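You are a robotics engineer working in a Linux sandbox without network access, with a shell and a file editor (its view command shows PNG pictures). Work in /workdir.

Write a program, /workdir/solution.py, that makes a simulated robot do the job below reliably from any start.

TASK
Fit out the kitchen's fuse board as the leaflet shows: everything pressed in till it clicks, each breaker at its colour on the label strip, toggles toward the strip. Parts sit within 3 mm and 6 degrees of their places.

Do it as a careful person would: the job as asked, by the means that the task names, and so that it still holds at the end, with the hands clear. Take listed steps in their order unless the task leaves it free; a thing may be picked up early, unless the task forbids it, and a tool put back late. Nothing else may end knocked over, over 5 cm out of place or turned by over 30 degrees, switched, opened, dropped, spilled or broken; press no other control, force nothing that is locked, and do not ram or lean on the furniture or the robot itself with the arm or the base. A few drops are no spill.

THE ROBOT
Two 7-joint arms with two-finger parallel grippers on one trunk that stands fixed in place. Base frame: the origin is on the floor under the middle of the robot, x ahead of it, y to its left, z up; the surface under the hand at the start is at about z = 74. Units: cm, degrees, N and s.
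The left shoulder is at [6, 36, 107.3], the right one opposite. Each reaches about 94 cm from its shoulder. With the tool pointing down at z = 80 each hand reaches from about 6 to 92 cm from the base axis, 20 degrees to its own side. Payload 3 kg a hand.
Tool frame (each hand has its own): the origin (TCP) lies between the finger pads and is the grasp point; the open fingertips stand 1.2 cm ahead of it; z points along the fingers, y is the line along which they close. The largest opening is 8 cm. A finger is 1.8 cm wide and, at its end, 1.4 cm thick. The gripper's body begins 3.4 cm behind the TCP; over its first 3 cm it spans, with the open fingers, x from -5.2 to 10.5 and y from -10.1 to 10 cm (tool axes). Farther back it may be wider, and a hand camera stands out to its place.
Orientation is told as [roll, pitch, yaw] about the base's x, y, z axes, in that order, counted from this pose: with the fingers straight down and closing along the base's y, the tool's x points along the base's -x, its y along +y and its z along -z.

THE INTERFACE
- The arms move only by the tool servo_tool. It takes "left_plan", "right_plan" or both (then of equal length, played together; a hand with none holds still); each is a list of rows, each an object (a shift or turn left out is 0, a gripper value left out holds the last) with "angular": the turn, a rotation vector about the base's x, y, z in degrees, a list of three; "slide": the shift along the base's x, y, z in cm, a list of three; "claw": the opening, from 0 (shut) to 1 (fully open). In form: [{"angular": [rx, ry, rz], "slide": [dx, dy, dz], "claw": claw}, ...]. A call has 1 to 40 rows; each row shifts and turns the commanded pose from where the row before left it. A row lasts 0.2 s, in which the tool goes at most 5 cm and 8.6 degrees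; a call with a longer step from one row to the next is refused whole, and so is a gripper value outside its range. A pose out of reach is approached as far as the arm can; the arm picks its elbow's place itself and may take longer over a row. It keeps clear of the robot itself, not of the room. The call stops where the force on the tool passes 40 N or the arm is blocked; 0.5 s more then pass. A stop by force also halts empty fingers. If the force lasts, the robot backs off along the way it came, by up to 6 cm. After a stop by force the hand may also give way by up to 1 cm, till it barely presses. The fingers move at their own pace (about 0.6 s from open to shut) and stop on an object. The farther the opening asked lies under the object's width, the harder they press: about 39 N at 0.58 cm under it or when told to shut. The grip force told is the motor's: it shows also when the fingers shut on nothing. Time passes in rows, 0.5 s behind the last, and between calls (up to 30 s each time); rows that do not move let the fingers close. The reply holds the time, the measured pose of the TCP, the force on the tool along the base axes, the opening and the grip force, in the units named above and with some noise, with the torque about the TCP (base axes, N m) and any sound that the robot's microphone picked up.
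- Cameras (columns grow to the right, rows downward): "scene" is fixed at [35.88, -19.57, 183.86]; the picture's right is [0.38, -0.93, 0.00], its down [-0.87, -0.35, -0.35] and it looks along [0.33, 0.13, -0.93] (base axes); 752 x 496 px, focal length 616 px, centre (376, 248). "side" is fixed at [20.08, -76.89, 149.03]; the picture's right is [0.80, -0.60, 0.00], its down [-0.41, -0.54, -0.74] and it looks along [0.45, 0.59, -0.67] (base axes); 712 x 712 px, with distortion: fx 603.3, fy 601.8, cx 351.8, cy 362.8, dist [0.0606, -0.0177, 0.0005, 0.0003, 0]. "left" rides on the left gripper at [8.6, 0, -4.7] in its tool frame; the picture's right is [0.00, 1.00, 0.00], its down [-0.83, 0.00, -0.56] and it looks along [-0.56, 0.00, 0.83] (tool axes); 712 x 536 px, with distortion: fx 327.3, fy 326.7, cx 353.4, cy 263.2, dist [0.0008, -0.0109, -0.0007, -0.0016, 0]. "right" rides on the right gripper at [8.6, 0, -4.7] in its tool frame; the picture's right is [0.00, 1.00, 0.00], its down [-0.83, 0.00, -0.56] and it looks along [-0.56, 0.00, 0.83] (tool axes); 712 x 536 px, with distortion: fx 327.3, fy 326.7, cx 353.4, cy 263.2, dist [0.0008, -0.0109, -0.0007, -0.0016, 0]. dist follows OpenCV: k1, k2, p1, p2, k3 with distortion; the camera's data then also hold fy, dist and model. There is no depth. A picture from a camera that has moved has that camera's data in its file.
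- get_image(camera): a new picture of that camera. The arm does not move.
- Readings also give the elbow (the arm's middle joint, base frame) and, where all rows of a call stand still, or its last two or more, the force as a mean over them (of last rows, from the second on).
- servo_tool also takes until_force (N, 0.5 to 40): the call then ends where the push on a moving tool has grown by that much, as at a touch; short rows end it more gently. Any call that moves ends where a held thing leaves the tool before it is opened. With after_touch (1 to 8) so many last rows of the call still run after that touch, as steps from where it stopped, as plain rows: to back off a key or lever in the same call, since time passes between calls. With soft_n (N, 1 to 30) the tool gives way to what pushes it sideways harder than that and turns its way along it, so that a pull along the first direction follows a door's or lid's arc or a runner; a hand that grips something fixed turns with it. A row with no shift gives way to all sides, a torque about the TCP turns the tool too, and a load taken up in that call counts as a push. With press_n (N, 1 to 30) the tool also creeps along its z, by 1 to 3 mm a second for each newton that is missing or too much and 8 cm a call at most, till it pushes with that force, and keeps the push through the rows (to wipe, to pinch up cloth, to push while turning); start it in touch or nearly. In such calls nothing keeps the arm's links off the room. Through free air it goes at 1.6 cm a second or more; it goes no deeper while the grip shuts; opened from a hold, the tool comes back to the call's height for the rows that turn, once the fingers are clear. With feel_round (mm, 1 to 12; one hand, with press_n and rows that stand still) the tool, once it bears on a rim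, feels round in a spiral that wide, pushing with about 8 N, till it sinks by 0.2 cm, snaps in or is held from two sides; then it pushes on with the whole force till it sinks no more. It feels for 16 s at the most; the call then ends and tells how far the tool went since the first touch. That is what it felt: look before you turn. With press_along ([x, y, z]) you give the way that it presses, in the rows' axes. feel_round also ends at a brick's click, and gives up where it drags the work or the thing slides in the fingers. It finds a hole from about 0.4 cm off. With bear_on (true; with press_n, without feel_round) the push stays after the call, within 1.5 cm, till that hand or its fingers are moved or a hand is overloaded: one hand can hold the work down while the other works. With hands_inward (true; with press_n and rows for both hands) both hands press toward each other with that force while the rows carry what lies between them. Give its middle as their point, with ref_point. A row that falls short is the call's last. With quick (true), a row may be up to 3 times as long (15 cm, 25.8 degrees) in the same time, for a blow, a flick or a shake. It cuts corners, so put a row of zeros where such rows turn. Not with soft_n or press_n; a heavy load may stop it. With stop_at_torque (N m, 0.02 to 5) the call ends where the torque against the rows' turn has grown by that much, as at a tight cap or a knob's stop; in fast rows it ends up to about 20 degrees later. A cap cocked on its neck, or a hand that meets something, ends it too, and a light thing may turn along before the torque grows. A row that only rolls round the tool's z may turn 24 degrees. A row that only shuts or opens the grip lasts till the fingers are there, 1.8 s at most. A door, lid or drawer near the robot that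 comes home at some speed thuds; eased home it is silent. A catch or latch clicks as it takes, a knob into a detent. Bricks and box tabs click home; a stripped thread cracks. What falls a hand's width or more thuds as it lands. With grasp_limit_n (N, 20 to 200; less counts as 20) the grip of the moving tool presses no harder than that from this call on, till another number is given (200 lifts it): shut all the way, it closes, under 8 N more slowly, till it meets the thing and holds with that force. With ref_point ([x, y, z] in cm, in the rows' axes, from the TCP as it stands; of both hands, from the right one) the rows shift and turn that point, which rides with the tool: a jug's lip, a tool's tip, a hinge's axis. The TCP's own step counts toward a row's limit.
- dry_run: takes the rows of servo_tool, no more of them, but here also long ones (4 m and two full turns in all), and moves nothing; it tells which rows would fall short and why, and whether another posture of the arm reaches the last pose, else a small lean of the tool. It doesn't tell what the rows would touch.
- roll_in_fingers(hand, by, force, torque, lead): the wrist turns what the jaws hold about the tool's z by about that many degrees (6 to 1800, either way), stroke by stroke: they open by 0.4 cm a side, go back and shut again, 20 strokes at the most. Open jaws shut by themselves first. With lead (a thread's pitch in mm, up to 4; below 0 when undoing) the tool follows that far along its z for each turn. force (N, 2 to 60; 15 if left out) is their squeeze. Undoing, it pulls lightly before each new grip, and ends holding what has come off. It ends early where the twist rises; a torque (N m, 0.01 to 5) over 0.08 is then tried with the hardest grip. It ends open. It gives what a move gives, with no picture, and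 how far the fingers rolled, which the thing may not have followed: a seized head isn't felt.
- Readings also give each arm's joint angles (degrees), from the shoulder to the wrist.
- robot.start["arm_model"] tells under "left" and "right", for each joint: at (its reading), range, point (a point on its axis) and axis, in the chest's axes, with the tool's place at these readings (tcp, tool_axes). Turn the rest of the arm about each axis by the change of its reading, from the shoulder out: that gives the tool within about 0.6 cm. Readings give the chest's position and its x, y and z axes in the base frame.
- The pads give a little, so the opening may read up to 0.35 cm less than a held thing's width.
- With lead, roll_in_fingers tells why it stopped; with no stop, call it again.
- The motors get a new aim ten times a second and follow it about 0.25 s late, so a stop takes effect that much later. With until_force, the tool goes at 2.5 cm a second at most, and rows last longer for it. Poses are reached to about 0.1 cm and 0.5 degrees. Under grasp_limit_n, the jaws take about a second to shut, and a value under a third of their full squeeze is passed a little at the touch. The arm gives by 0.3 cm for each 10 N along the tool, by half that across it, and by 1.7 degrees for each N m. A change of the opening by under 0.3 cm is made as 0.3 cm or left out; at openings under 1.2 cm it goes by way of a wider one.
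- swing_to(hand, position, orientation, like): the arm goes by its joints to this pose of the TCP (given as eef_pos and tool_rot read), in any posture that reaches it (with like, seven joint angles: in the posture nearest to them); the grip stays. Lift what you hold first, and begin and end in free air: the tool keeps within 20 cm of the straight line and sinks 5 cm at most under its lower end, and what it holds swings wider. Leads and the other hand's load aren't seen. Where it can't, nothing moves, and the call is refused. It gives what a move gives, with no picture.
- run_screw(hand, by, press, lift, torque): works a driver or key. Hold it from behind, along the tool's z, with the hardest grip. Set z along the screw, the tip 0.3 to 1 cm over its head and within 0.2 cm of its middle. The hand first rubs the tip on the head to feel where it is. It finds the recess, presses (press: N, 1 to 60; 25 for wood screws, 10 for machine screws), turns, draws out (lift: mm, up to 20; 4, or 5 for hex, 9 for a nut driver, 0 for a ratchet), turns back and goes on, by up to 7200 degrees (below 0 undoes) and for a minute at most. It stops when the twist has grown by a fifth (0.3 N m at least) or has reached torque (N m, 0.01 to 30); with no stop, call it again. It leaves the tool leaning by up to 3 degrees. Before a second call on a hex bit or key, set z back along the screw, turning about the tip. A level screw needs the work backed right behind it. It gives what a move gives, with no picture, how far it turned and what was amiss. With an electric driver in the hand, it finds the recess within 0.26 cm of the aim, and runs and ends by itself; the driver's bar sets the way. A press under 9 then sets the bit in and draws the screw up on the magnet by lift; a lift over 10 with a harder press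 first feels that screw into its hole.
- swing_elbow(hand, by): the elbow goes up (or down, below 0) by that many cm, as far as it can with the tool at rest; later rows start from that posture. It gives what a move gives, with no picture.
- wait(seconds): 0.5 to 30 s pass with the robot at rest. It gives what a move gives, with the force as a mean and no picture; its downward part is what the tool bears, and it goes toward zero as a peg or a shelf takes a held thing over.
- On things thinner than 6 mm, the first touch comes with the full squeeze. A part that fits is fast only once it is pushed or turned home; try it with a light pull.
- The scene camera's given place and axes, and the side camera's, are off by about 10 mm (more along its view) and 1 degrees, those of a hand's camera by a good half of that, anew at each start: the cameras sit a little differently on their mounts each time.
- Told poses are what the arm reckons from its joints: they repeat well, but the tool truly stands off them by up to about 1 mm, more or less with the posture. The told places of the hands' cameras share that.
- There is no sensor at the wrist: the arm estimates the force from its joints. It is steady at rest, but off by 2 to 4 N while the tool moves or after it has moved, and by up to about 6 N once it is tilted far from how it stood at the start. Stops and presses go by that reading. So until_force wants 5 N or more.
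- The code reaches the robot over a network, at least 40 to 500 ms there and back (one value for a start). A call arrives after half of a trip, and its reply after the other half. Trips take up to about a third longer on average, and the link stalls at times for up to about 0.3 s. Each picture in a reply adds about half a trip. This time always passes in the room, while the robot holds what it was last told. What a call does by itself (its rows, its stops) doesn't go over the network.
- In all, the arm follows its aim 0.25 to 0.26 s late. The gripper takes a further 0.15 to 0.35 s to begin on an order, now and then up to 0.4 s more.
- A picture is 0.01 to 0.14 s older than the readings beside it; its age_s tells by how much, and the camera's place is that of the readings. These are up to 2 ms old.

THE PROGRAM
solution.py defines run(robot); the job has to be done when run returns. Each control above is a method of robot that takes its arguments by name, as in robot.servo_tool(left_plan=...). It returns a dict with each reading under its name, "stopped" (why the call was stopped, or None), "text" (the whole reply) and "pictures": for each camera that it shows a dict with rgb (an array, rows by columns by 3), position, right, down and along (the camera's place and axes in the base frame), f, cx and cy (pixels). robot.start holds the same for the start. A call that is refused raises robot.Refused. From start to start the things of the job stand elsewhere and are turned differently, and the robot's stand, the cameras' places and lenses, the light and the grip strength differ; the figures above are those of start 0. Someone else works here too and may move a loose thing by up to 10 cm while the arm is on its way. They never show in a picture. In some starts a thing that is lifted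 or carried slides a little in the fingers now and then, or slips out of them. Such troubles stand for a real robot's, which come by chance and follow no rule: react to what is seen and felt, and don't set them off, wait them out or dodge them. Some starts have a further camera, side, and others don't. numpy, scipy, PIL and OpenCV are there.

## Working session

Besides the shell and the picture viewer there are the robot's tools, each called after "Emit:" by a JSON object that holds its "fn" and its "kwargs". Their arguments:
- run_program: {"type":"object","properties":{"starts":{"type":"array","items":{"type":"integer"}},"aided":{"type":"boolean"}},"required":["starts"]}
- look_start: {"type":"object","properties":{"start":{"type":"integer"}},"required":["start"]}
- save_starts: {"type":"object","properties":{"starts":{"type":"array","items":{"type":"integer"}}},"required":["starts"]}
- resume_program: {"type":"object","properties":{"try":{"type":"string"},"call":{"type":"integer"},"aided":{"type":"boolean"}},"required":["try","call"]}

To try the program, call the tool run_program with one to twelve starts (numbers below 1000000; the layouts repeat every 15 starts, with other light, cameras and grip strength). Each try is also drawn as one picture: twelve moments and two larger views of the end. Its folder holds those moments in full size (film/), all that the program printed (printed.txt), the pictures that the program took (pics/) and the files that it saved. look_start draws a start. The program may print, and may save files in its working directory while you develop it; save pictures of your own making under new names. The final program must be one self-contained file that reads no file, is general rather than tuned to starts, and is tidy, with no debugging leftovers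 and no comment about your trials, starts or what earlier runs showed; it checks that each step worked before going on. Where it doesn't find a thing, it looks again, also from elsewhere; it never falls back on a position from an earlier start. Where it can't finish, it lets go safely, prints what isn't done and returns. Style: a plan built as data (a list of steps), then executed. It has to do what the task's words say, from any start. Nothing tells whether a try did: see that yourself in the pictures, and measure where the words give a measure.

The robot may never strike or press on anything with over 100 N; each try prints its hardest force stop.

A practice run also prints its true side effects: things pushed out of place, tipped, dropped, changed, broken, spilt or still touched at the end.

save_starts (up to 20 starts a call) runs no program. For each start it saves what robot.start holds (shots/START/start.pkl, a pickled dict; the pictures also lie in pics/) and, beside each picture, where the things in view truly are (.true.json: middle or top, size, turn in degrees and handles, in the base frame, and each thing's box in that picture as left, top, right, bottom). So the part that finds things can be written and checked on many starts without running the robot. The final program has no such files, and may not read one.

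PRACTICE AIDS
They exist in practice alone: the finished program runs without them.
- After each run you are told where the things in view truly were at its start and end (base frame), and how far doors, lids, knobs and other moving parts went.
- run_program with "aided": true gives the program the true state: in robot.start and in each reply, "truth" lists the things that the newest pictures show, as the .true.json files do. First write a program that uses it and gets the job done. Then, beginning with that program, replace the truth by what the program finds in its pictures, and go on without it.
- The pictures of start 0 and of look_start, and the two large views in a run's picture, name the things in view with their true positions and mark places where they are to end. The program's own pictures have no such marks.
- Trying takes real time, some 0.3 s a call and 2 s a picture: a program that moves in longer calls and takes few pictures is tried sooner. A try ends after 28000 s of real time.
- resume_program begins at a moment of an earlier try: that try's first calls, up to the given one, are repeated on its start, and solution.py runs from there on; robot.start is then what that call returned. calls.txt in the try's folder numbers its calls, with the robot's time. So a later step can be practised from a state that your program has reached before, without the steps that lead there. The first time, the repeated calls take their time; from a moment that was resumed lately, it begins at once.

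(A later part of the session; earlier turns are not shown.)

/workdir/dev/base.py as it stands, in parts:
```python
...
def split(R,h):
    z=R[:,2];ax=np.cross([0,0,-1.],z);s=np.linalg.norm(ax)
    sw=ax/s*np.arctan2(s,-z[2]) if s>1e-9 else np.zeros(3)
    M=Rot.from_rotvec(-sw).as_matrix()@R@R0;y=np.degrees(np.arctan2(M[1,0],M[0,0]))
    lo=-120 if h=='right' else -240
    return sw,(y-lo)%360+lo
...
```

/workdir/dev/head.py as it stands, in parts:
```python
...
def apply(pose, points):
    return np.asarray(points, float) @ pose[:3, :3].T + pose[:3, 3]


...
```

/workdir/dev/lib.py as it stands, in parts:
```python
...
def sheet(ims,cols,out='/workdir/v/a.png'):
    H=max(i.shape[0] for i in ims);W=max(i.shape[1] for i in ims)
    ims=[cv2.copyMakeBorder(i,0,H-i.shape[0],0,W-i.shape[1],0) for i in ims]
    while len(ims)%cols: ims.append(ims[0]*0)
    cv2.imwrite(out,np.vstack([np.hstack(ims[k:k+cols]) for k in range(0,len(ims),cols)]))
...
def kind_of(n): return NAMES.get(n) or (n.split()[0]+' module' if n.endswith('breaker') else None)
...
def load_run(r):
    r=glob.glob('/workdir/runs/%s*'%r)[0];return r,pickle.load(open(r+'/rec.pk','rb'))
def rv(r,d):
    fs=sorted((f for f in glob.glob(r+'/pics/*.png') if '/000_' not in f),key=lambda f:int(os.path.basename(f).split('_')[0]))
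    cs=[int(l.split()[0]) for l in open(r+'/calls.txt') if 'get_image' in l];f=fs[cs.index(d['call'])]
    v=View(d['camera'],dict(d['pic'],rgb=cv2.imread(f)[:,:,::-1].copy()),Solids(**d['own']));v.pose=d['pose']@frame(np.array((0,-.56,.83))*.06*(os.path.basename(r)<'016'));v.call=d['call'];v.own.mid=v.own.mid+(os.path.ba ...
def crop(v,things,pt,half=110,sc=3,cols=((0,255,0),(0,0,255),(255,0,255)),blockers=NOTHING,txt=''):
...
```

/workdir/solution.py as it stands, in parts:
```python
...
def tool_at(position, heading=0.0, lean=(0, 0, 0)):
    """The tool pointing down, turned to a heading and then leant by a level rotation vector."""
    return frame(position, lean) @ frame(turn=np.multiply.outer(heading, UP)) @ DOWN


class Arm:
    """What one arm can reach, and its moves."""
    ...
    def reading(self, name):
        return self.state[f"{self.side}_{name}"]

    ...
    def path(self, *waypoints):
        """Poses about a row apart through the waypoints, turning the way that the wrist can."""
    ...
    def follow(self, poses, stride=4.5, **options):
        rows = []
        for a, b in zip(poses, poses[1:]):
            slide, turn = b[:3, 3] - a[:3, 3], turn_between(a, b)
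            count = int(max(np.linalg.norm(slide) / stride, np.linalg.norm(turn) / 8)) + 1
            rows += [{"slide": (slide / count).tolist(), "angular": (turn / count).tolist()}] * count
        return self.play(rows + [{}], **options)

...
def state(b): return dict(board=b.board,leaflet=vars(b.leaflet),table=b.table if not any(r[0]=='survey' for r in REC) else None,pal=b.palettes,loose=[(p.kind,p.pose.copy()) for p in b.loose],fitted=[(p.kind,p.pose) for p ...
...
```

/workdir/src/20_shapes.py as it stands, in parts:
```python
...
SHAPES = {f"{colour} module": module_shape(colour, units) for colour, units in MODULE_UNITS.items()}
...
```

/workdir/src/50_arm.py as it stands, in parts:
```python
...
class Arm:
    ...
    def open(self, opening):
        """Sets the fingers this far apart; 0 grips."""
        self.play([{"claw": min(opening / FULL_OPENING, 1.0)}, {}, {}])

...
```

```bash
cd /workdir; cat dev/head.py | head -5; wc -l dev/head.py; grep -m1 '^board' runs/016_start17/log.txt; awk '/^MOVE c113/,/^MOVE c185/' runs/016_start17/log.txt | cut -c1-170 | head -48
```

```text
import itertools
from contextlib import suppress
from dataclasses import dataclass

import cv2
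407 dev/head.py
board [ 75.04 -17.    74.  ]/[0. 0. 0.] {'left': array([-0.02,  0.37, -0.11,  0.68, -0.08, -0.39]), 'right': array([-0.36,  0.08,  1.27,  0.35,  0.13, -0.49])} t104
MOVE c113 for green bar left rib: right green bar [ 90.76 -39.82  75.25] w1.4/4.7 tilt30 head36 st70.0 -> SEAT tilt30 head90 st66.9 cost 10.0 t0.5
    c114 r n3  [82.73, -27.01, 79.39] [0.2, -4.3, 0.1] F [0.4, -0.1, 0.7] op 4.64 0.1 t 277.3 
    c115 r n10  [89.67, -42.24, 84.42] [0.0, -30.1, 35.5] F [0.5, -0.3, 1.6] op 4.64 0.1 t 280.2 
  place [0.01 0.15 0.  ]/[ 0.  -0.   0.5] share 0.85 True
    c117 r n2  [89.8, -41.99, 84.5] [0.0, -30.1, 36.0] F [0.0, -1.0, 0.7] op 4.64 0.0 t 282.1 
    c118 r n19 until=6  [89.75, -41.98, 75.78] [0.0, -30.1, 35.9] F [-0.2, -0.3, 1.8] op 4.64 0.0 t 286.9 
    c119 r n2 until=8  [89.8, -42.08, 75.77] [0.0, -30.1, 35.9] F [0.1, 0.0, 1.4] op 4.64 0.0 t 288.2 
    c120 r n3  [89.8, -42.07, 75.77] [0.0, -30.1, 35.9] F [-0.1, 0.0, 1.5] op 1.33 48.3 t 290.1 
    c121 r n15  [78.55, -9.53, 86.52] [0.3, -29.9, 90.0] F [0.3, -2.0, 0.4] op 1.33 48.3 t 294.0 
  hold [-0.06  0.52  0.18]/[1.3 0.1 0.2] share 0.88 of 54
  seat [ 0.05 -0.   -0.02] [-0.02 -0.02  0.01] share 0.90
    c123 r n2  [78.75, -10.12, 86.53] [-0.2, -28.6, 90.2] F [0.3, -0.6, 0.3] op 1.33 47.8 t 296.7 
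    c124 r n17 until=6  [78.8, -10.13, 78.74] [-0.3, -28.6, 89.7] F [0.7, -1.2, 0.2] op 1.33 48.0 t 301.0 
  hold [-0.03  0.29  0.13]/[ 1.9 -0.   0.1] share 0.90 of 9
  seat [0. 0. 0.] [0. 0. 0.] share 0.00
    c126 r n2 until=12  [78.67, -10.26, 78.67] [-0.3, -27.0, 89.7] F [0.5, -0.5, 0.3] op 1.33 47.5 t 303.0 
    c127 r n2 until=12  [78.67, -10.3, 78.71] [0.1, -26.3, 89.6] F [0.3, -0.2, 0.4] op 1.33 47.9 t 304.3 
    c128 r n2 until=12  [78.77, -10.26, 78.69] [-0.3, -27.0, 89.7] F [0.1, 0.1, 0.5] op 1.33 47.6 t 305.6 
    c129 r n8 until=6  [78.76, -10.27, 78.1] [-0.3, -26.9, 89.8] F [0.3, -1.1, 2.2] op 1.33 48.5 t 307.6 ['stopped in row 5 (right hand): the force on the tool changed by
    c130 r n3 press=8 feel_=3  [78.6, -10.36, 77.3] [-0.4, -33.7, 90.5] F [-0.4, -1.3, 2.9] op 1.33 48.4 t 313.3 ['the right tool went since the first touch: [-0.17, -0.0
  FEEL green bar touch [0.07 0.02 0.9 ]/[ 0.1 -0.2  0. ] end [-0.13  0.1   0.5 ]/[ 6.9 -0.3  0.6]
    c131 r n10 press=30  [78.67, -10.35, 77.25] [-0.3, -33.9, 90.4] F [0.2, 1.2, 28.9] op 1.33 47.9 t 316.2 
  PRESS green bar touch [-0.13  0.1   0.5 ]/[ 6.9 -0.3  0.6] end [-0.06  0.12  0.46]/[ 7.1 -0.2  0.6] click False
    c132 r n5  [78.67, -10.36, 77.25] [-0.3, -33.8, 90.5] F [-3.8, -1.9, 4.4] op 1.33 48.2 t 317.9 ['stops so far: 1, the hardest at 43 N', 'stopped in row 5 (right hand)
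    c133 r n2  [78.78, -10.36, 81.74] [-0.5, -33.9, 90.4] F [-0.2, -0.5, 0.6] op 1.33 48.0 t 319.2 ['stops so far: 1, the hardest at 43 N']
  hold [0.02 0.18 0.37]/[ 7.4  0.2 -0.4] share 0.89 of 16
  seat [ 0.04 -0.   -0.03] [-0.01 -0.04 -0.  ] share 0.67
    c135 r n4 until=12  [78.65, -10.25, 78.66] [-0.2, -19.3, 90.3] F [0.1, -0.9, 0.8] op 1.33 47.8 t 322.3 ['stops so far: 1, the hardest at 43 N']
    c136 r n2 until=12  [78.76, -10.3, 78.7] [-0.2, -19.3, 90.3] F [0.0, -0.9, 0.7] op 1.33 48.1 t 323.6 ['stops so far: 1, the hardest at 43 N']
    c137 r n2 until=12  [78.76, -10.3, 78.79] [-0.2, -19.3, 90.3] F [-0.1, -1.2, 0.7] op 1.33 48.0 t 324.9 ['stops so far: 1, the hardest at 43 N']
    c138 r n8 until=6  [78.72, -10.24, 78.55] [-0.5, -19.5, 90.1] F [0.7, -0.6, 2.2] op 1.33 48.3 t 326.6 ['stops so far: 1, the hardest at 43 N', 'stopped in row 4 (righ
    c139 r n3 press=8 feel_=3  [78.86, -10.31, 77.91] [-0.6, -24.0, 90.3] F [0.3, -0.3, 2.0] op 1.33 48.0 t 330.8 ['the right tool went since the first touch: [0.06, -0.1
  FEEL green bar touch [0.04 0.04 1.28]/[ 0.2 -0.2 -0.2] end [0.17 0.09 0.9 ]/[ 4.7 -0.3 -0. ]
    c140 r n2  [78.9, -10.33, 82.47] [-0.7, -24.0, 90.2] F [-0.7, -1.0, 0.0] op 1.33 47.8 t 332.0 ['stops so far: 1, the hardest at 43 N']
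  hold [-0.01 -0.02  0.04]/[ 0.1  0.1 -0. ] share 0.88 of 1
  seat [ 0.07 -0.    0.01] [-0.05 -0.02  0.05] share 0.93
    c142 r n3 until=12  [78.74, -10.23, 78.69] [-0.6, -18.9, 90.3] F [-0.6, -0.6, 0.7] op 1.33 48.1 t 335.2 ['stops so far: 1, the hardest at 43 N']
    c143 r n2 until=12  [78.79, -10.28, 78.75] [-0.5, -19.4, 90.2] F [-0.9, -0.3, 0.1] op 1.33 48.2 t 336.5 ['stops so far: 1, the hardest at 43 N']
    c144 r n8 until=6  [78.86, -10.25, 78.26] [-0.6, -19.8, 90.5] F [-0.7, -0.5, -0.2] op 1.33 47.8 t 338.6 ['stops so far: 1, the hardest at 43 N', 'stopped in row 5 (ri
    c145 r n3 press=8 feel_=3  [78.67, -10.11, 77.33] [0.1, -24.5, 90.9] F [-1.0, -0.6, 2.4] op 1.33 48.2 t 345.8 ['the right tool went since the first touch: [-0.21, 0.1
  FEEL green bar touch [0.15 0.01 1.05]/[ 0.6 -0.1  0.1] end [-0.1   0.28  0.39]/[5.3 0.6 0.8]
    c146 r n10 press=30  [78.69, -10.07, 77.24] [-0.2, -24.5, 91.0] F [-0.3, 1.3, 27.3] op 1.33 48.4 t 348.7 ['stops so far: 1, the hardest at 43 N']
  PRESS green bar touch [-0.1   0.28  0.39]/[5.3 0.6 0.8] end [-0.07  0.32  0.3 ]/[5.3 0.3 0.8] click False
    c147 r n5  [78.69, -10.08, 77.23] [-0.1, -24.5, 91.0] F [-3.7, -1.0, 3.6] op 1.33 48.1 t 350.4 ['stops so far: 2, the hardest at 43 N', 'stopped in row 5 (right hand)
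    c148 r n2  [78.76, -10.12, 81.62] [-0.2, -24.5, 90.9] F [-0.1, -0.5, -0.4] op 1.33 47.3 t 351.9 ['stops so far: 2, the hardest at 43 N']
  !press_home: the green bar did not click
    c149 r n13  [89.31, -42.56, 87.19] [-0.7, -19.3, 36.6] F [0.5, 0.3, 0.0] op 1.33 48.0 t 355.4 ['stops so far: 2, the hardest at 43 N']
    c150 r n34 until=6  [89.32, -42.56, 76.08] [-0.6, -19.5, 36.2] F [0.9, -1.0, 0.8] op 1.33 48.4 t 362.4 ['stops so far: 2, the hardest at 43 N', 'stopped in row 30 (ri
```

```bash
cd /workdir; awk '/^MOVE c137/,/^parts/' runs/016_start56/log.txt | cut -c1-260 | head -20;  awk '/^MOVE c111/,/^parts/' runs/016_start44/log.txt | cut -c1-170 | head -12
```

```text
MOVE c137 for blue bar middle rib: left blue bar [83.88 22.33 75.14] w7.0/8.0 tilt10 head-19 st68.0 -> [59.52 -8.93] tilt10 head0 st59.7 cost 10.2 t10.1
    c138 l n3  [39.95, 62.94, 103.22] [-0.1, 0.1, -0.4] F [-0.8, 0.3, 0.6] op 7.97 0.1 t 345.0 
    c139 l n20  [83.9, 22.26, 83.83] [0.4, -10.4, -18.6] F [0.2, 0.2, -0.5] op 7.97 0.0 t 350.1 
  place [ 0.23  0.   -0.  ]/[0.  0.  0.3] share 0.76 True
    c141 l n2  [84.03, 22.21, 83.76] [0.4, -10.3, -18.7] F [0.2, -0.3, -1.2] op 7.97 0.1 t 352.0 
    c142 l n18 until=6  [84.07, 22.28, 75.65] [0.6, -9.9, -18.2] F [-0.4, 0.6, 0.9] op 7.97 0.1 t 356.5 
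    c143 l n2 until=8  [84.1, 22.19, 75.53] [0.4, -10.3, -18.2] F [-0.3, 0.5, 0.9] op 7.97 0.1 t 357.8 
    c144 l n3  [84.11, 22.2, 75.54] [0.4, -10.3, -18.2] F [0.0, 0.5, 1.1] op 6.94 40.2 t 359.6 
    c145 l n16  [60.61, -7.33, 85.04] [-0.2, -9.5, -0.8] F [0.2, -0.6, -1.0] op 6.94 39.9 t 363.6 ['left hand out of reach, approached as far as the arm can: row 15 (row 15: joint 1 at its e']
    c146 l n2  [60.62, -7.33, 85.16] [0.1, -9.9, -0.5] F [0.5, -0.2, -0.6] op 6.94 40.1 t 364.6 ['left hand out of reach, approached as far as the arm can: row 1 (row 1: joint 1 at its end']
    c147 l n2  [60.56, -7.42, 85.12] [0.1, -9.9, -0.5] F [0.8, 0.1, -0.8] op 6.94 40.3 t 365.8 ['left hand out of reach, approached as far as the arm can: row 1 (row 1: joint 1 at its end']
  !set_down: the arm did not get there
    c148 l n13  [84.13, 22.27, 85.04] [0.4, -10.3, -18.0] F [-0.4, 0.1, -0.1] op 6.94 40.2 t 369.2 
    c149 l n29 until=6  [84.15, 22.17, 75.68] [0.3, -10.3, -18.0] F [0.1, -0.6, 0.6] op 6.94 39.9 t 375.5 ['stopped in row 27 (left hand): the force on the tool changed by as much as was asked; the ']
    c150 l n3  [84.15, 22.17, 75.68] [0.3, -10.3, -18.0] F [-0.1, -0.5, 0.6] op 8.0 0.1 t 377.1 
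    c151 l n5  [84.12, 22.2, 87.95] [0.0, -10.3, -17.9] F [-1.4, 0.0, 0.8] op 8.0 0.1 t 379.1 
    c152 r n3  [40.04, -62.9, 103.2] [0.3, -0.2, 0.2] F [-1.5, 0.7, 1.5] op 8.0 0.0 t 380.5 
    c153 l n22  [39.98, 63.09, 103.41] [0.1, 0.0, -0.2] F [-0.9, 0.3, 0.8] op 8.0 0.1 t 385.8 
    c154 r n15  [75.13, -56.88, 102.27] [0.0, 0.2, 89.9] F [-2.1, -0.7, -0.3] op 8.0 0.0 t 389.8 
    c156 r n15  [68.12, -50.0, 102.35] [0.0, -0.2, 0.1] F [-0.1, 0.2, -0.2] op 8.0 0.1 t 394.2 
MOVE c111 for green bar left rib: right green bar [ 93.66 -37.15  75.25] w1.4/8.0 tilt30 head194 st71.5 -> SEAT tilt30 head-90 st66.8 cost 22.4 t1.5
    c112 r n3  [82.89, -27.11, 79.35] [0.9, -3.3, -0.1] F [-1.0, 0.0, 1.8] op 7.96 0.0 t 252.7 
    c113 r n31  [92.96, -39.78, 85.85] [0.0, 30.1, -165.9] F [0.0, -0.9, -0.7] op 7.96 0.0 t 259.5 
  place [-0.28  0.29 -0.  ]/[-0.  -0.  -0.2] share 0.85 True
    c115 r n2  [92.78, -39.21, 85.82] [0.0, 30.1, -166.0] F [0.7, -0.4, -0.9] op 7.96 0.1 t 260.7 
    c116 r n20 until=6  [92.74, -39.26, 76.29] [-0.2, 29.7, -166.3] F [1.0, 0.3, -0.7] op 7.96 0.1 t 265.3 
    c117 r n2 until=8  [92.74, -39.27, 76.4] [0.0, 30.2, -166.2] F [1.4, 0.4, -1.1] op 7.96 0.1 t 266.3 
    c118 r n3  [92.73, -39.25, 76.39] [0.0, 30.2, -166.2] F [1.3, 0.4, -1.0] op 0.0 36.1 t 268.1 
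  !take: the fingers did not close on the green bar as they should
    c119 r n3  [92.73, -39.25, 76.39] [0.0, 30.2, -166.2] F [1.4, 0.4, -1.1] op 2.99 0.0 t 269.7 
    c120 r n5  [92.74, -39.23, 87.98] [0.0, 30.2, -166.2] F [0.4, 0.5, 0.1] op 2.99 0.0 t 271.3 
    c121 r n3  [92.75, -39.22, 87.98] [0.0, 30.2, -166.2] F [0.5, 0.5, 0.0] op 8.01 0.1 t 273.4 
```

```bash
cd /workdir; cat dev/t_plan.py; cat dev/closeups.py | head -20; ls runs/016_start44/film | head -20
```

```text
t0=__import__('time').time()
exec(open('/workdir/dev/lib.py').read())
print('import',time.time()-t0,{k:g.tools.shape[:2] for k,g in GRIPS.items()})
F=pickle.load(open('/workdir/dev/found.pk','rb'));C=pickle.load(open('/workdir/dev/cal.pk','rb'))
class Rb: start=pickle.load(open('/workdir/shots/0/start.pkl','rb'))
arms=[Arm(Rb,'left'),Arm(Rb,'right')]
ORDER='red black purple blue orange green white black purple purple orange green white'.split()
def steps():
    o=[('grommet',frame((HOLE_X,y,.8))) for y in (10,0,-10)]+[(c+' bar',frame((RIB_X,y,FLOOR))) for c,y in (('green',10),('blue',0),('blue',-10))]
    y=14.4
    for c in ORDER:
        w=MODULE_UNITS[c]*PITCH;o.append((c+' module',frame((RAIL_X,y-w/2,1.75))));y-=w
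    return o
for s in map(int,sys.argv[1:]):
    P,leaf,table=F[s];B=C[s][0];leaf=Solids(**leaf);t=time.time()
    parts=[Part(k,p@HALF_TURN if abs(yaw_of(p))>90 else p) for k,p in P];fitted=[];out=[]
    for k,seat in steps():
        seat=B@seat
        for it in range(6):
            bs=BOARD.solids.at(B)
            pl=Planner(arms,table,TABLE+bs[:1],bs[1:]+leaf.grown(.5)+solids_of(fitted),parts,[])
            m=pl.next_move(k,seat)
            T0,T1=m.part.pose@m.approach,m.goal@m.grip
            tl=lambda T:'%d/%d/%.1f'%(round(np.linalg.norm(m.arm.bearing(T)[0])),m.arm.bearing(T)[1],m.arm.stretch(T))
            if m.cost>14 or m.part.kind!=k: out.append('  %s: %s %s(%.0f,%.0f) w%.1f/%.1f %s -> %s %s c%.1f'%(k,m.arm.side[0],m.part.kind,*m.part.pose[:2,3],m.width,m.opening,tl(T0),'seat' if m.seats else m.goal[:2,3].round(),tl(T1),m.cost))
            if not np.isfinite(m.cost): parts.remove(m.part);break
            m.part.pose=m.goal
            if m.seats: parts.remove(m.part);fitted.append(m.part);break
    print(s,'t %.1f'%(time.time()-t));print('\n'.join(out))
from lib import *
def closeups(runs):
    """(run, rec, view, true pose estimate, clean)"""
    for name in runs:
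        r,R=load_run(name);n=0
        for i,x in enumerate(R):
            if x[0]=='place': n=0
            if x[0] not in('place','hold'): continue
            sh=SHAPES[x[2]];P=x[4] if x[0]=='place' else x[3]@np.linalg.inv(x[4]);n+=1
            tt=[t for t in (x[1]['truth'] or []) if kind_of(t['name'])==x[2]]
            mid=apply(P,(0,0,{'bar':1.25,'grommet':.85}.get(x[2].split()[-1],3.3 if 'white' in x[2] else 3.65)))
            t=min(tt,key=lambda t:np.linalg.norm(t['centre']-mid),default=None)
            if t is None or np.linalg.norm(t['centre']-mid)>2.5: T=None
            else:
                T=frame(t['centre']-mid)@P
                if x[0]=='place' and abs(T[2,3]-74)<.1: T[2,3]=74
            yield name,r,x,T,(T is not None and t['tilt']<=1 and P[2,2]>.9995 and n<=3)
def bench_of(st,table=None):
    b=Bench.__new__(Bench);b.board=st['board'];b.leaflet=Solids(**st['leaflet']);b.palettes=st['pal'];b.rng=np.random.default_rng(0);b.table=table
    b.loose=[Part(k,p.copy()) for k,p in st['loose']];b.fitted=[Part(k,p) for k,p in st['fitted']];return b
00_0s.png
01_20s.png
02_55s.png
03_102s.png
04_133s.png
05_177s.png
06_236s.png
07_299s.png
08_372s.png
09_466s.png
10_609s.png
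11_714s.png
```

View /workdir/shots/44/pics/000_scene.png

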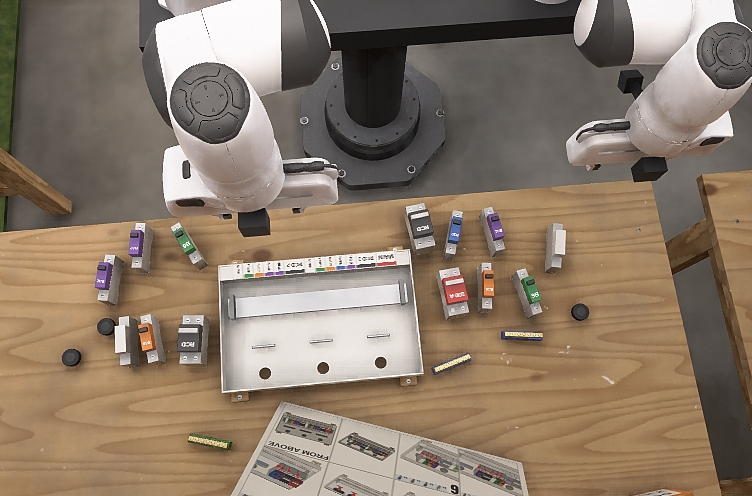

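```bash
cd /workdir; cat src/[1-5]0*.py > solution.py; cat >> solution.py <<'E'
def run(robot):
    a=Arm(robot,'left')
    def J(n): print(n,np.round(a.reading('joint angles')).astype(int),np.round(a.reading('elbow')).astype(int),(a.state['text'].split('\n')[-1][:0]))
    seq=[('rest',a.rest),('far',tool_at((76.8,25.8,90),-66,(0,-15,0))),('mid',tool_at((59.5,-9,90),0,(0,-10,0))),('rest',a.rest),
      ('far2',tool_at((84,22,90),-19,(0,-10,0))),('mid',tool_at((59.5,-9,90),0,(0,-10,0))),('near',tool_at((58,30,90),-90)),('far3',tool_at((90,22,90),-180,(0,-35,0))),('mid',tool_at((59.5,-9,90),-180,(0,-35,0)))]
    for k in range(2):
        for n,T in seq:
            a.follow(a.path(a.pose,T));J(n)
    a.follow(a.path(a.pose,a.rest));J('rest')
    a.state=robot.swing_to(hand='left',position=a.rest[:3,3].tolist(),orientation=[0,0,0],like=[-38,-20,0,140,0,60,-38]);J('swung');print(a.state['text'][-400:])
    a.rest=tool_at(a.shoulder+(52,26,-4))
    seq=[(n,a.rest if n=='rest' else T) for n,T in seq]
    for k in range(2):
        for n,T in seq:
            a.follow(a.path(a.pose,T));J(n)
E
```

```text
(no output)
```

Emit:
{"fn": "run_program", "kwargs": {"starts": [56], "aided": true}}

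```text
start 56: the program ran to its end; ended at 157 s after 38 calls; force stops 0; side effects: none; picture: runs/018_start56/film.png
truly, at the start (base frame, cm): cable grommet middle [76.8, 25.8, 74.8], turned -105.0 degrees; cable grommet middle [67.7, -64.0, 74.8], turned -82.0 degrees; cable grommet middle [87.4, -45.6, 74.8], turned -77.0 degrees; green earth bar middle [83.2, -42.8, 75.2], turned -88.0 degrees; blue neutral bar middle [85.9, 6.2, 75.2], turned -96.0 degrees; blue neutral bar middle [83.9, 22.2, 75.2], turned -109.0 degrees; red main switch middle [78.8, 5.9, 77.6], turned -75.0 degrees; black trip switch middle [62.0, 3.9, 77.6], turned -92.0 degrees; purple breaker middle [62.4, -47.8, 77.6], turned -71.0 degrees; blue breaker middle [59.1, 20.7, 77.6], turned -83.0 degrees; orange breaker middle [74.8, -47.4, 77.6], turned -88.0 degrees; green breaker middle [74.4, 20.6, 77.6], turned -84.0 degrees; white blank middle [65.2, 29.9, 77.3], turned -95.0 degrees; black trip switch middle [75.7, -39.6, 77.6], turned -92.0 degrees; purple breaker middle [60.1, 15.4, 77.6], turned -80.0 degrees; purple breaker middle [63.4, -53.4, 77.6], turned -101.0 degrees
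truly, at the end (base frame, cm): cable grommet middle [76.8, 25.8, 74.8], turned -105.0 degrees; cable grommet middle [67.7, -64.0, 74.8], turned -82.0 degrees; cable grommet middle [87.4, -45.6, 74.8], turned -77.0 degrees; green earth bar middle [83.2, -42.8, 75.2], turned -88.0 degrees; blue neutral bar middle [85.9, 6.2, 75.2], turned -96.0 degrees; blue neutral bar middle [83.9, 22.2, 75.2], turned -109.0 degrees; red main switch middle [78.8, 5.9, 77.6], turned -75.0 degrees; black trip switch middle [62.0, 3.9, 77.6], turned -92.0 degrees; purple breaker middle [62.4, -47.8, 77.6], turned -71.0 degrees; blue breaker middle [59.1, 20.7, 77.6], turned -83.0 degrees; orange breaker middle [74.8, -47.4, 77.6], turned -88.0 degrees; green breaker middle [74.4, 20.6, 77.6], turned -84.0 degrees; white blank middle [65.2, 29.9, 77.3], turned -95.0 degrees; black trip switch middle [75.7, -39.6, 77.6], turned -92.0 degrees; purple breaker middle [60.1, 15.4, 77.6], turned -80.0 degrees; purple breaker middle [63.4, -53.4, 77.6], turned -101.0 degrees
rest [-15 -18 -23 143  -9  54 -32] [  3  38 140] 
far [ 10  34  -2 100  -2  31 -56] [ 30  32 129] 
mid [ 54  35 -15  98   2  40  41] [ 22  17 129] 
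rest [ 18 -28 -54 142 -26  59 -18] [ -2  46 137] 
far2 [ 30  56 -31  68  28  54 -21] [ 34  24 119] 
mid [ 74  41 -39  98  25  43  27] [ 18  13 127] 
near [ 40  13 -33 133  12  37 -92] [ 19  31 136] 
far3 [  17   56  -11   72    3   18 -168] [ 36  28 118] 
mid [  83   41  -44  112   -1   13 -126] [ 15  12 127] 
rest [  97   23 -137  142   18   56  -53] [ 11  29 139] 
far [ 147  -48 -131   97  -54   44  -26] [ 32  45 125] 
mid [164 -85 -90  94 -96  87  75] [ 39  37 110] 
rest [ 52 -80 -68 136 -67  97  11] [ -7  65 116] 
far2 [ 153  -81 -100   64  -84   77   18] [ 38  43 111] 
mid [164 -84 -91  93 -94  86  76] [ 38  37 110] 
near [108 -80 -89 126 -81  84 -37] [ 23  63 113] 
far3 [ 150  -87 -100   67 -108   56 -134] [ 38  44 108] 
mid [ 163  -76  -99  106 -114   79  -85] [ 38  37 114] 
rest [ 50 -76 -68 137 -65  94  10] [ -8  64 118] 
swung [-32 -17  -6 143  -2  54 -37] [  4  36 140] 
 [4.41, 36.1, 139.9]
right_eef_pos: [61.5, -30.16, 102.62]
right_tool_rot: [0.0, 0.0, 0.0]
right_ft_force: [-1.5, -0.3, 0.1]
right_ft_torque: [0.06, 0.01, 0.28]
right_opening: 8.0
right_finger_force: 0.0
right_joint angles: [5.3, 4.4, 0.7, 119.9, -0.1, 55.6, 6.1]
right_elbow: [16.6, -34.91, 138.21]
chest position: [0.01, -0.0, 107.29]
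chest axes: [[1.0, 0.0, 0.0], [0.0, 1.0, 0.0], [0.0, 0.0, 1.0]]
rest [-26   8  -1 114   1  58 -27] [ 17  41 138] 
far [ -3  35  12 100 -17  31 -47] [ 31  35 129] 
mid [ 39  34   2  98 -12  41  49] [ 25  20 129] 
rest [ -7   8 -21 114   4  58 -30] [ 18  40 137] 
far2 [14 51 -5 69  3 51 -9] [ 35  30 121] 
mid [ 50  34 -10  98  -2  41  43] [ 23  18 129] 
near [  7  11   0 132   1  37 -84] [ 20  34 137] 
far3 [   5   55    6   71  -26   20 -152] [ 36  33 119] 
mid [ 59  32 -20 109 -43  19 -97] [ 21  17 130] 
rest [ 19  12 -48 114  10  59 -34] [ 19  38 137] 
far [ 26  36 -19 100  16  31 -68] [ 30  27 128] 
mid [ 71  39 -34  98  21  43  30] [ 19  14 127] 
rest [ 33  16 -63 114  17  59 -38] [ 20  36 137] 
far2 [ 33  57 -35  68  33  55 -22] [ 34  24 119] 
mid [ 79  44 -45  96  32  46  23] [ 17  11 126] 
near [ 47  14 -40 132  16  38 -94] [ 19  29 136] 
far3 [  20   56  -13   72    8   18 -171] [ 36  28 118] 
mid [  86   43  -46  111    6   14 -132] [ 14  11 126]
```

```bash
cd /workdir; cat src/[1-5]0*.py > solution.py; cat >> solution.py <<'E'
def run(robot):
    a=Arm(robot,'left')
    def J(n): print(n,np.round(a.reading('joint angles')).astype(int),np.round(a.reading('elbow'),1),a.reading('eef_pos'),a.state['t'],a.state['stopped'] or '')
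    seq=[('rest',a.rest),('far',tool_at((76.8,25.8,90),-66,(0,-15,0))),('mid',tool_at((59.5,-9,90),0,(0,-10,0))),('rest',a.rest),
      ('far2',tool_at((84,22,90),-19,(0,-10,0))),('mid',tool_at((59.5,-9,90),0,(0,-10,0))),('near',tool_at((58,30,90),-90)),('far3',tool_at((90,22,90),-180,(0,-35,0))),('mid',tool_at((59.5,-9,90),-180,(0,-35,0)))]
    for k in range(2):
        for n,T in seq:
            a.follow(a.path(a.pose,T));J(n)
            if n!='rest' and abs(a.reading('joint angles')[2])>12:
                try:
                    a.state=robot.swing_elbow(hand='left',by=20 if k else 5);J('   el');tx=a.state['text']
                except robot.Refused as e: print('refused',e)
    print([l for l in tx.split('\n') if not l.startswith(('left_','right_'))])
E
```

```text
(no output)
```

Emit:
{"fn": "run_program", "kwargs": {"starts": [56], "aided": true}}

```text
start 56: the program ran to its end; ended at 85 s after 24 calls; force stops 0; side effects: none; picture: runs/019_start56/film.png
truly, at the start (base frame, cm): cable grommet middle [76.8, 25.8, 74.8], turned -105.0 degrees; cable grommet middle [67.7, -64.0, 74.8], turned -82.0 degrees; cable grommet middle [87.4, -45.6, 74.8], turned -77.0 degrees; green earth bar middle [83.2, -42.8, 75.2], turned -88.0 degrees; blue neutral bar middle [85.9, 6.2, 75.2], turned -96.0 degrees; blue neutral bar middle [83.9, 22.2, 75.2], turned -109.0 degrees; red main switch middle [78.8, 5.9, 77.6], turned -75.0 degrees; black trip switch middle [62.0, 3.9, 77.6], turned -92.0 degrees; purple breaker middle [62.4, -47.8, 77.6], turned -71.0 degrees; blue breaker middle [59.1, 20.7, 77.6], turned -83.0 degrees; orange breaker middle [74.8, -47.4, 77.6], turned -88.0 degrees; green breaker middle [74.4, 20.6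, 77.6], turned -84.0 degrees; white blank middle [65.2, 29.9, 77.3], turned -95.0 degrees; black trip switch middle [75.7, -39.6, 77.6], turned -92.0 degrees; purple breaker middle [60.1, 15.4, 77.6], turned -80.0 degrees; purple breaker middle [63.4, -53.4, 77.6], turned -101.0 degrees
truly, at the end (base frame, cm): cable grommet middle [76.8, 25.8, 74.8], turned -105.0 degrees; cable grommet middle [67.7, -64.0, 74.8], turned -82.0 degrees; cable grommet middle [87.4, -45.6, 74.8], turned -77.0 degrees; green earth bar middle [83.2, -42.8, 75.2], turned -88.0 degrees; blue neutral bar middle [85.9, 6.2, 75.2], turned -96.0 degrees; blue neutral bar middle [83.9, 22.2, 75.2], turned -109.0 degrees; red main switch middle [78.8, 5.9, 77.6], turned -75.0 degrees; black trip switch middle [62.0, 3.9, 77.6], turned -92.0 degrees; purple breaker middle [62.4, -47.8, 77.6], turned -71.0 degrees; blue breaker middle [59.1, 20.7, 77.6], turned -83.0 degrees; orange breaker middle [74.8, -47.4, 77.6], turned -88.0 degrees; green breaker middle [74.4, 20.6, 77.6], turned -84.0 degrees; white blank middle [65.2, 29.9, 77.3], turned -95.0 degrees; black trip switch middle [75.7, -39.6, 77.6], turned -92.0 degrees; purple breaker middle [60.1, 15.4, 77.6], turned -80.0 degrees; purple breaker middle [63.4, -53.4, 77.6], turned -101.0 degrees
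rest [-15 -18 -23 143  -9  54 -32] [  2.5  38.4 139.7] [39.97, 62.96, 103.24] 3.4 
far [ 10  34  -2 100  -2  31 -56] [ 30.2  31.8 128.8] [76.79, 25.8, 89.94] 7.8 
mid [ 54  35 -15  98   2  40  41] [ 22.1  17.3 128.7] [59.41, -9.0, 90.0] 11.3 
   el [ 54  35 -15  98   2  40  41] [ 22.1  17.3 128.7] [59.45, -8.96, 90.02] 12.5 
rest [ 18 -28 -54 142 -26  59 -18] [ -2.2  45.7 137.4] [40.12, 62.98, 103.23] 18.0 
far2 [ 30  56 -31  68  28  54 -20] [ 34.1  24.4 119.3] [84.06, 21.91, 90.06] 22.8 
   el [ 15  51  -7  69   4  51 -10] [ 35.   29.2 120.7] [84.1, 21.91, 90.11] 24.4 
mid [ 50  34 -10  98  -2  40  43] [ 22.9  18.2 128.8] [59.45, -9.03, 89.97] 28.1 
near [  7  11   0 133   0  36 -84] [ 20.1  34.4 136.7] [58.01, 29.96, 89.96] 31.8 
far3 [   6   55    5   71  -25   20 -152] [ 36.4  32.4 118.6] [89.97, 21.98, 90.0] 35.6 
mid [ 59  33 -20 109 -44  19 -97] [ 20.6  17.3 129.8] [59.54, -8.93, 89.96] 39.4 
   el [ 59  33 -20 109 -43  19 -97] [ 20.6  17.3 129.8] [59.54, -8.93, 89.97] 40.5 
rest [ 12 -25 -49 142 -22  57 -21] [ -1.   43.9 138.2] [40.14, 62.9, 103.18] 47.0 
far [ 32  37 -26 100  23  32 -71] [ 29.2  25.8 127.9] [76.77, 25.73, 90.0] 51.5 
   el [ 26  36 -19 100  16  31 -67] [ 29.5  27.7 128.4] [76.81, 25.85, 90.06] 52.8 
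mid [ 70  39 -33  98  20  42  30] [ 18.9  13.7 127.4] [59.5, -9.04, 90.05] 56.3 
   el [45 34 -4 98 -6 40 46] [ 23.8  19.2 128.9] [59.5, -9.02, 90.01] 58.0 
rest [  4 -23 -41 143 -18  56 -24] [ -0.2  41.9 138.8] [39.84, 62.89, 103.23] 63.5 
far2 [ 22  52 -18  68  15  52 -15] [ 34.6  27.1 120.4] [84.02, 22.03, 90.07] 68.3 
   el [11 51 -1 69 -2 51 -7] [ 35.2  30.4 120.9] [84.01, 22.06, 90.07] 69.8 
mid [45 34 -4 98 -7 41 46] [ 23.9  19.2 128.8] [59.49, -9.06, 89.88] 73.2 
near [  0  11   6 132  -2  36 -82] [ 20.2  35.  136.7] [58.11, 29.97, 90.08] 76.8 
far3 [   1   56   11   70  -33   22 -148] [ 36.7  33.8 118.2] [90.05, 22.01, 89.92] 80.8 
mid [ 50  31 -10 107 -52  23 -92] [ 22.2  19.1 130.1] [59.46, -9.07, 90.09] 84.5 
['t: 69.8', 'left hand out of reach, approached as far as the arm can: row 1', 'chest position: [0.01, 0.01, 107.29]', 'chest axes: [[1.0, 0.0001, 0.0], [-0.0001, 1.0, -0.0001], [0.0, 0.0001, 1.0]]']
```

```bash
cd /workdir; cat > dev/t_h.py <<'E'
exec(open('/workdir/dev/lib.py').read())
r,R=load_run(sys.argv[1]);cs=list(map(int,sys.argv[2:]));ims=[]
for x in R:
    if x[0]=='hold' and x[1]['call'] in cs:
        v=rv(r,x[1]);sh=SHAPES[x[2]];P0=x[3]@np.linalg.inv(x[4]);P1=P0 if x[5] is None else x[3]@np.linalg.inv(x[5])
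        ims.append(crop(v,[(sh,P0),(sh,P1)],apply(P1,sh.centre),half=150,sc=2))
        tt=[t for t in v.truth if kind_of(t['name'])==x[2]];mid=lambda P:apply(P,(0,0,1.25))
        t=min(tt,key=lambda t:np.linalg.norm(t['centre']-mid(P1)));print(v.call,t['centre'],t['tilt'],mid(P0),mid(P1))
sheet(ims,2)
E
python3 dev/t_h.py 016_start17 122 125 134 141
```

```text
122 [78.6, -6.5, 86.1] 1 [78.541 -6.952 85.976] [78.486 -6.465 86.16 ]
125 [78.9, -7.0, 78.2] 0 [78.771 -7.074 78.31 ] [78.744 -6.827 78.434]
134 [78.8, -7.3, 81.6] 7 [78.69  -7.044 81.74 ] [78.714 -7.069 82.099]
141 [78.9, -7.2, 82.0] 0 [78.851 -7.026 82.258] [78.843 -7.054 82.3  ]
```

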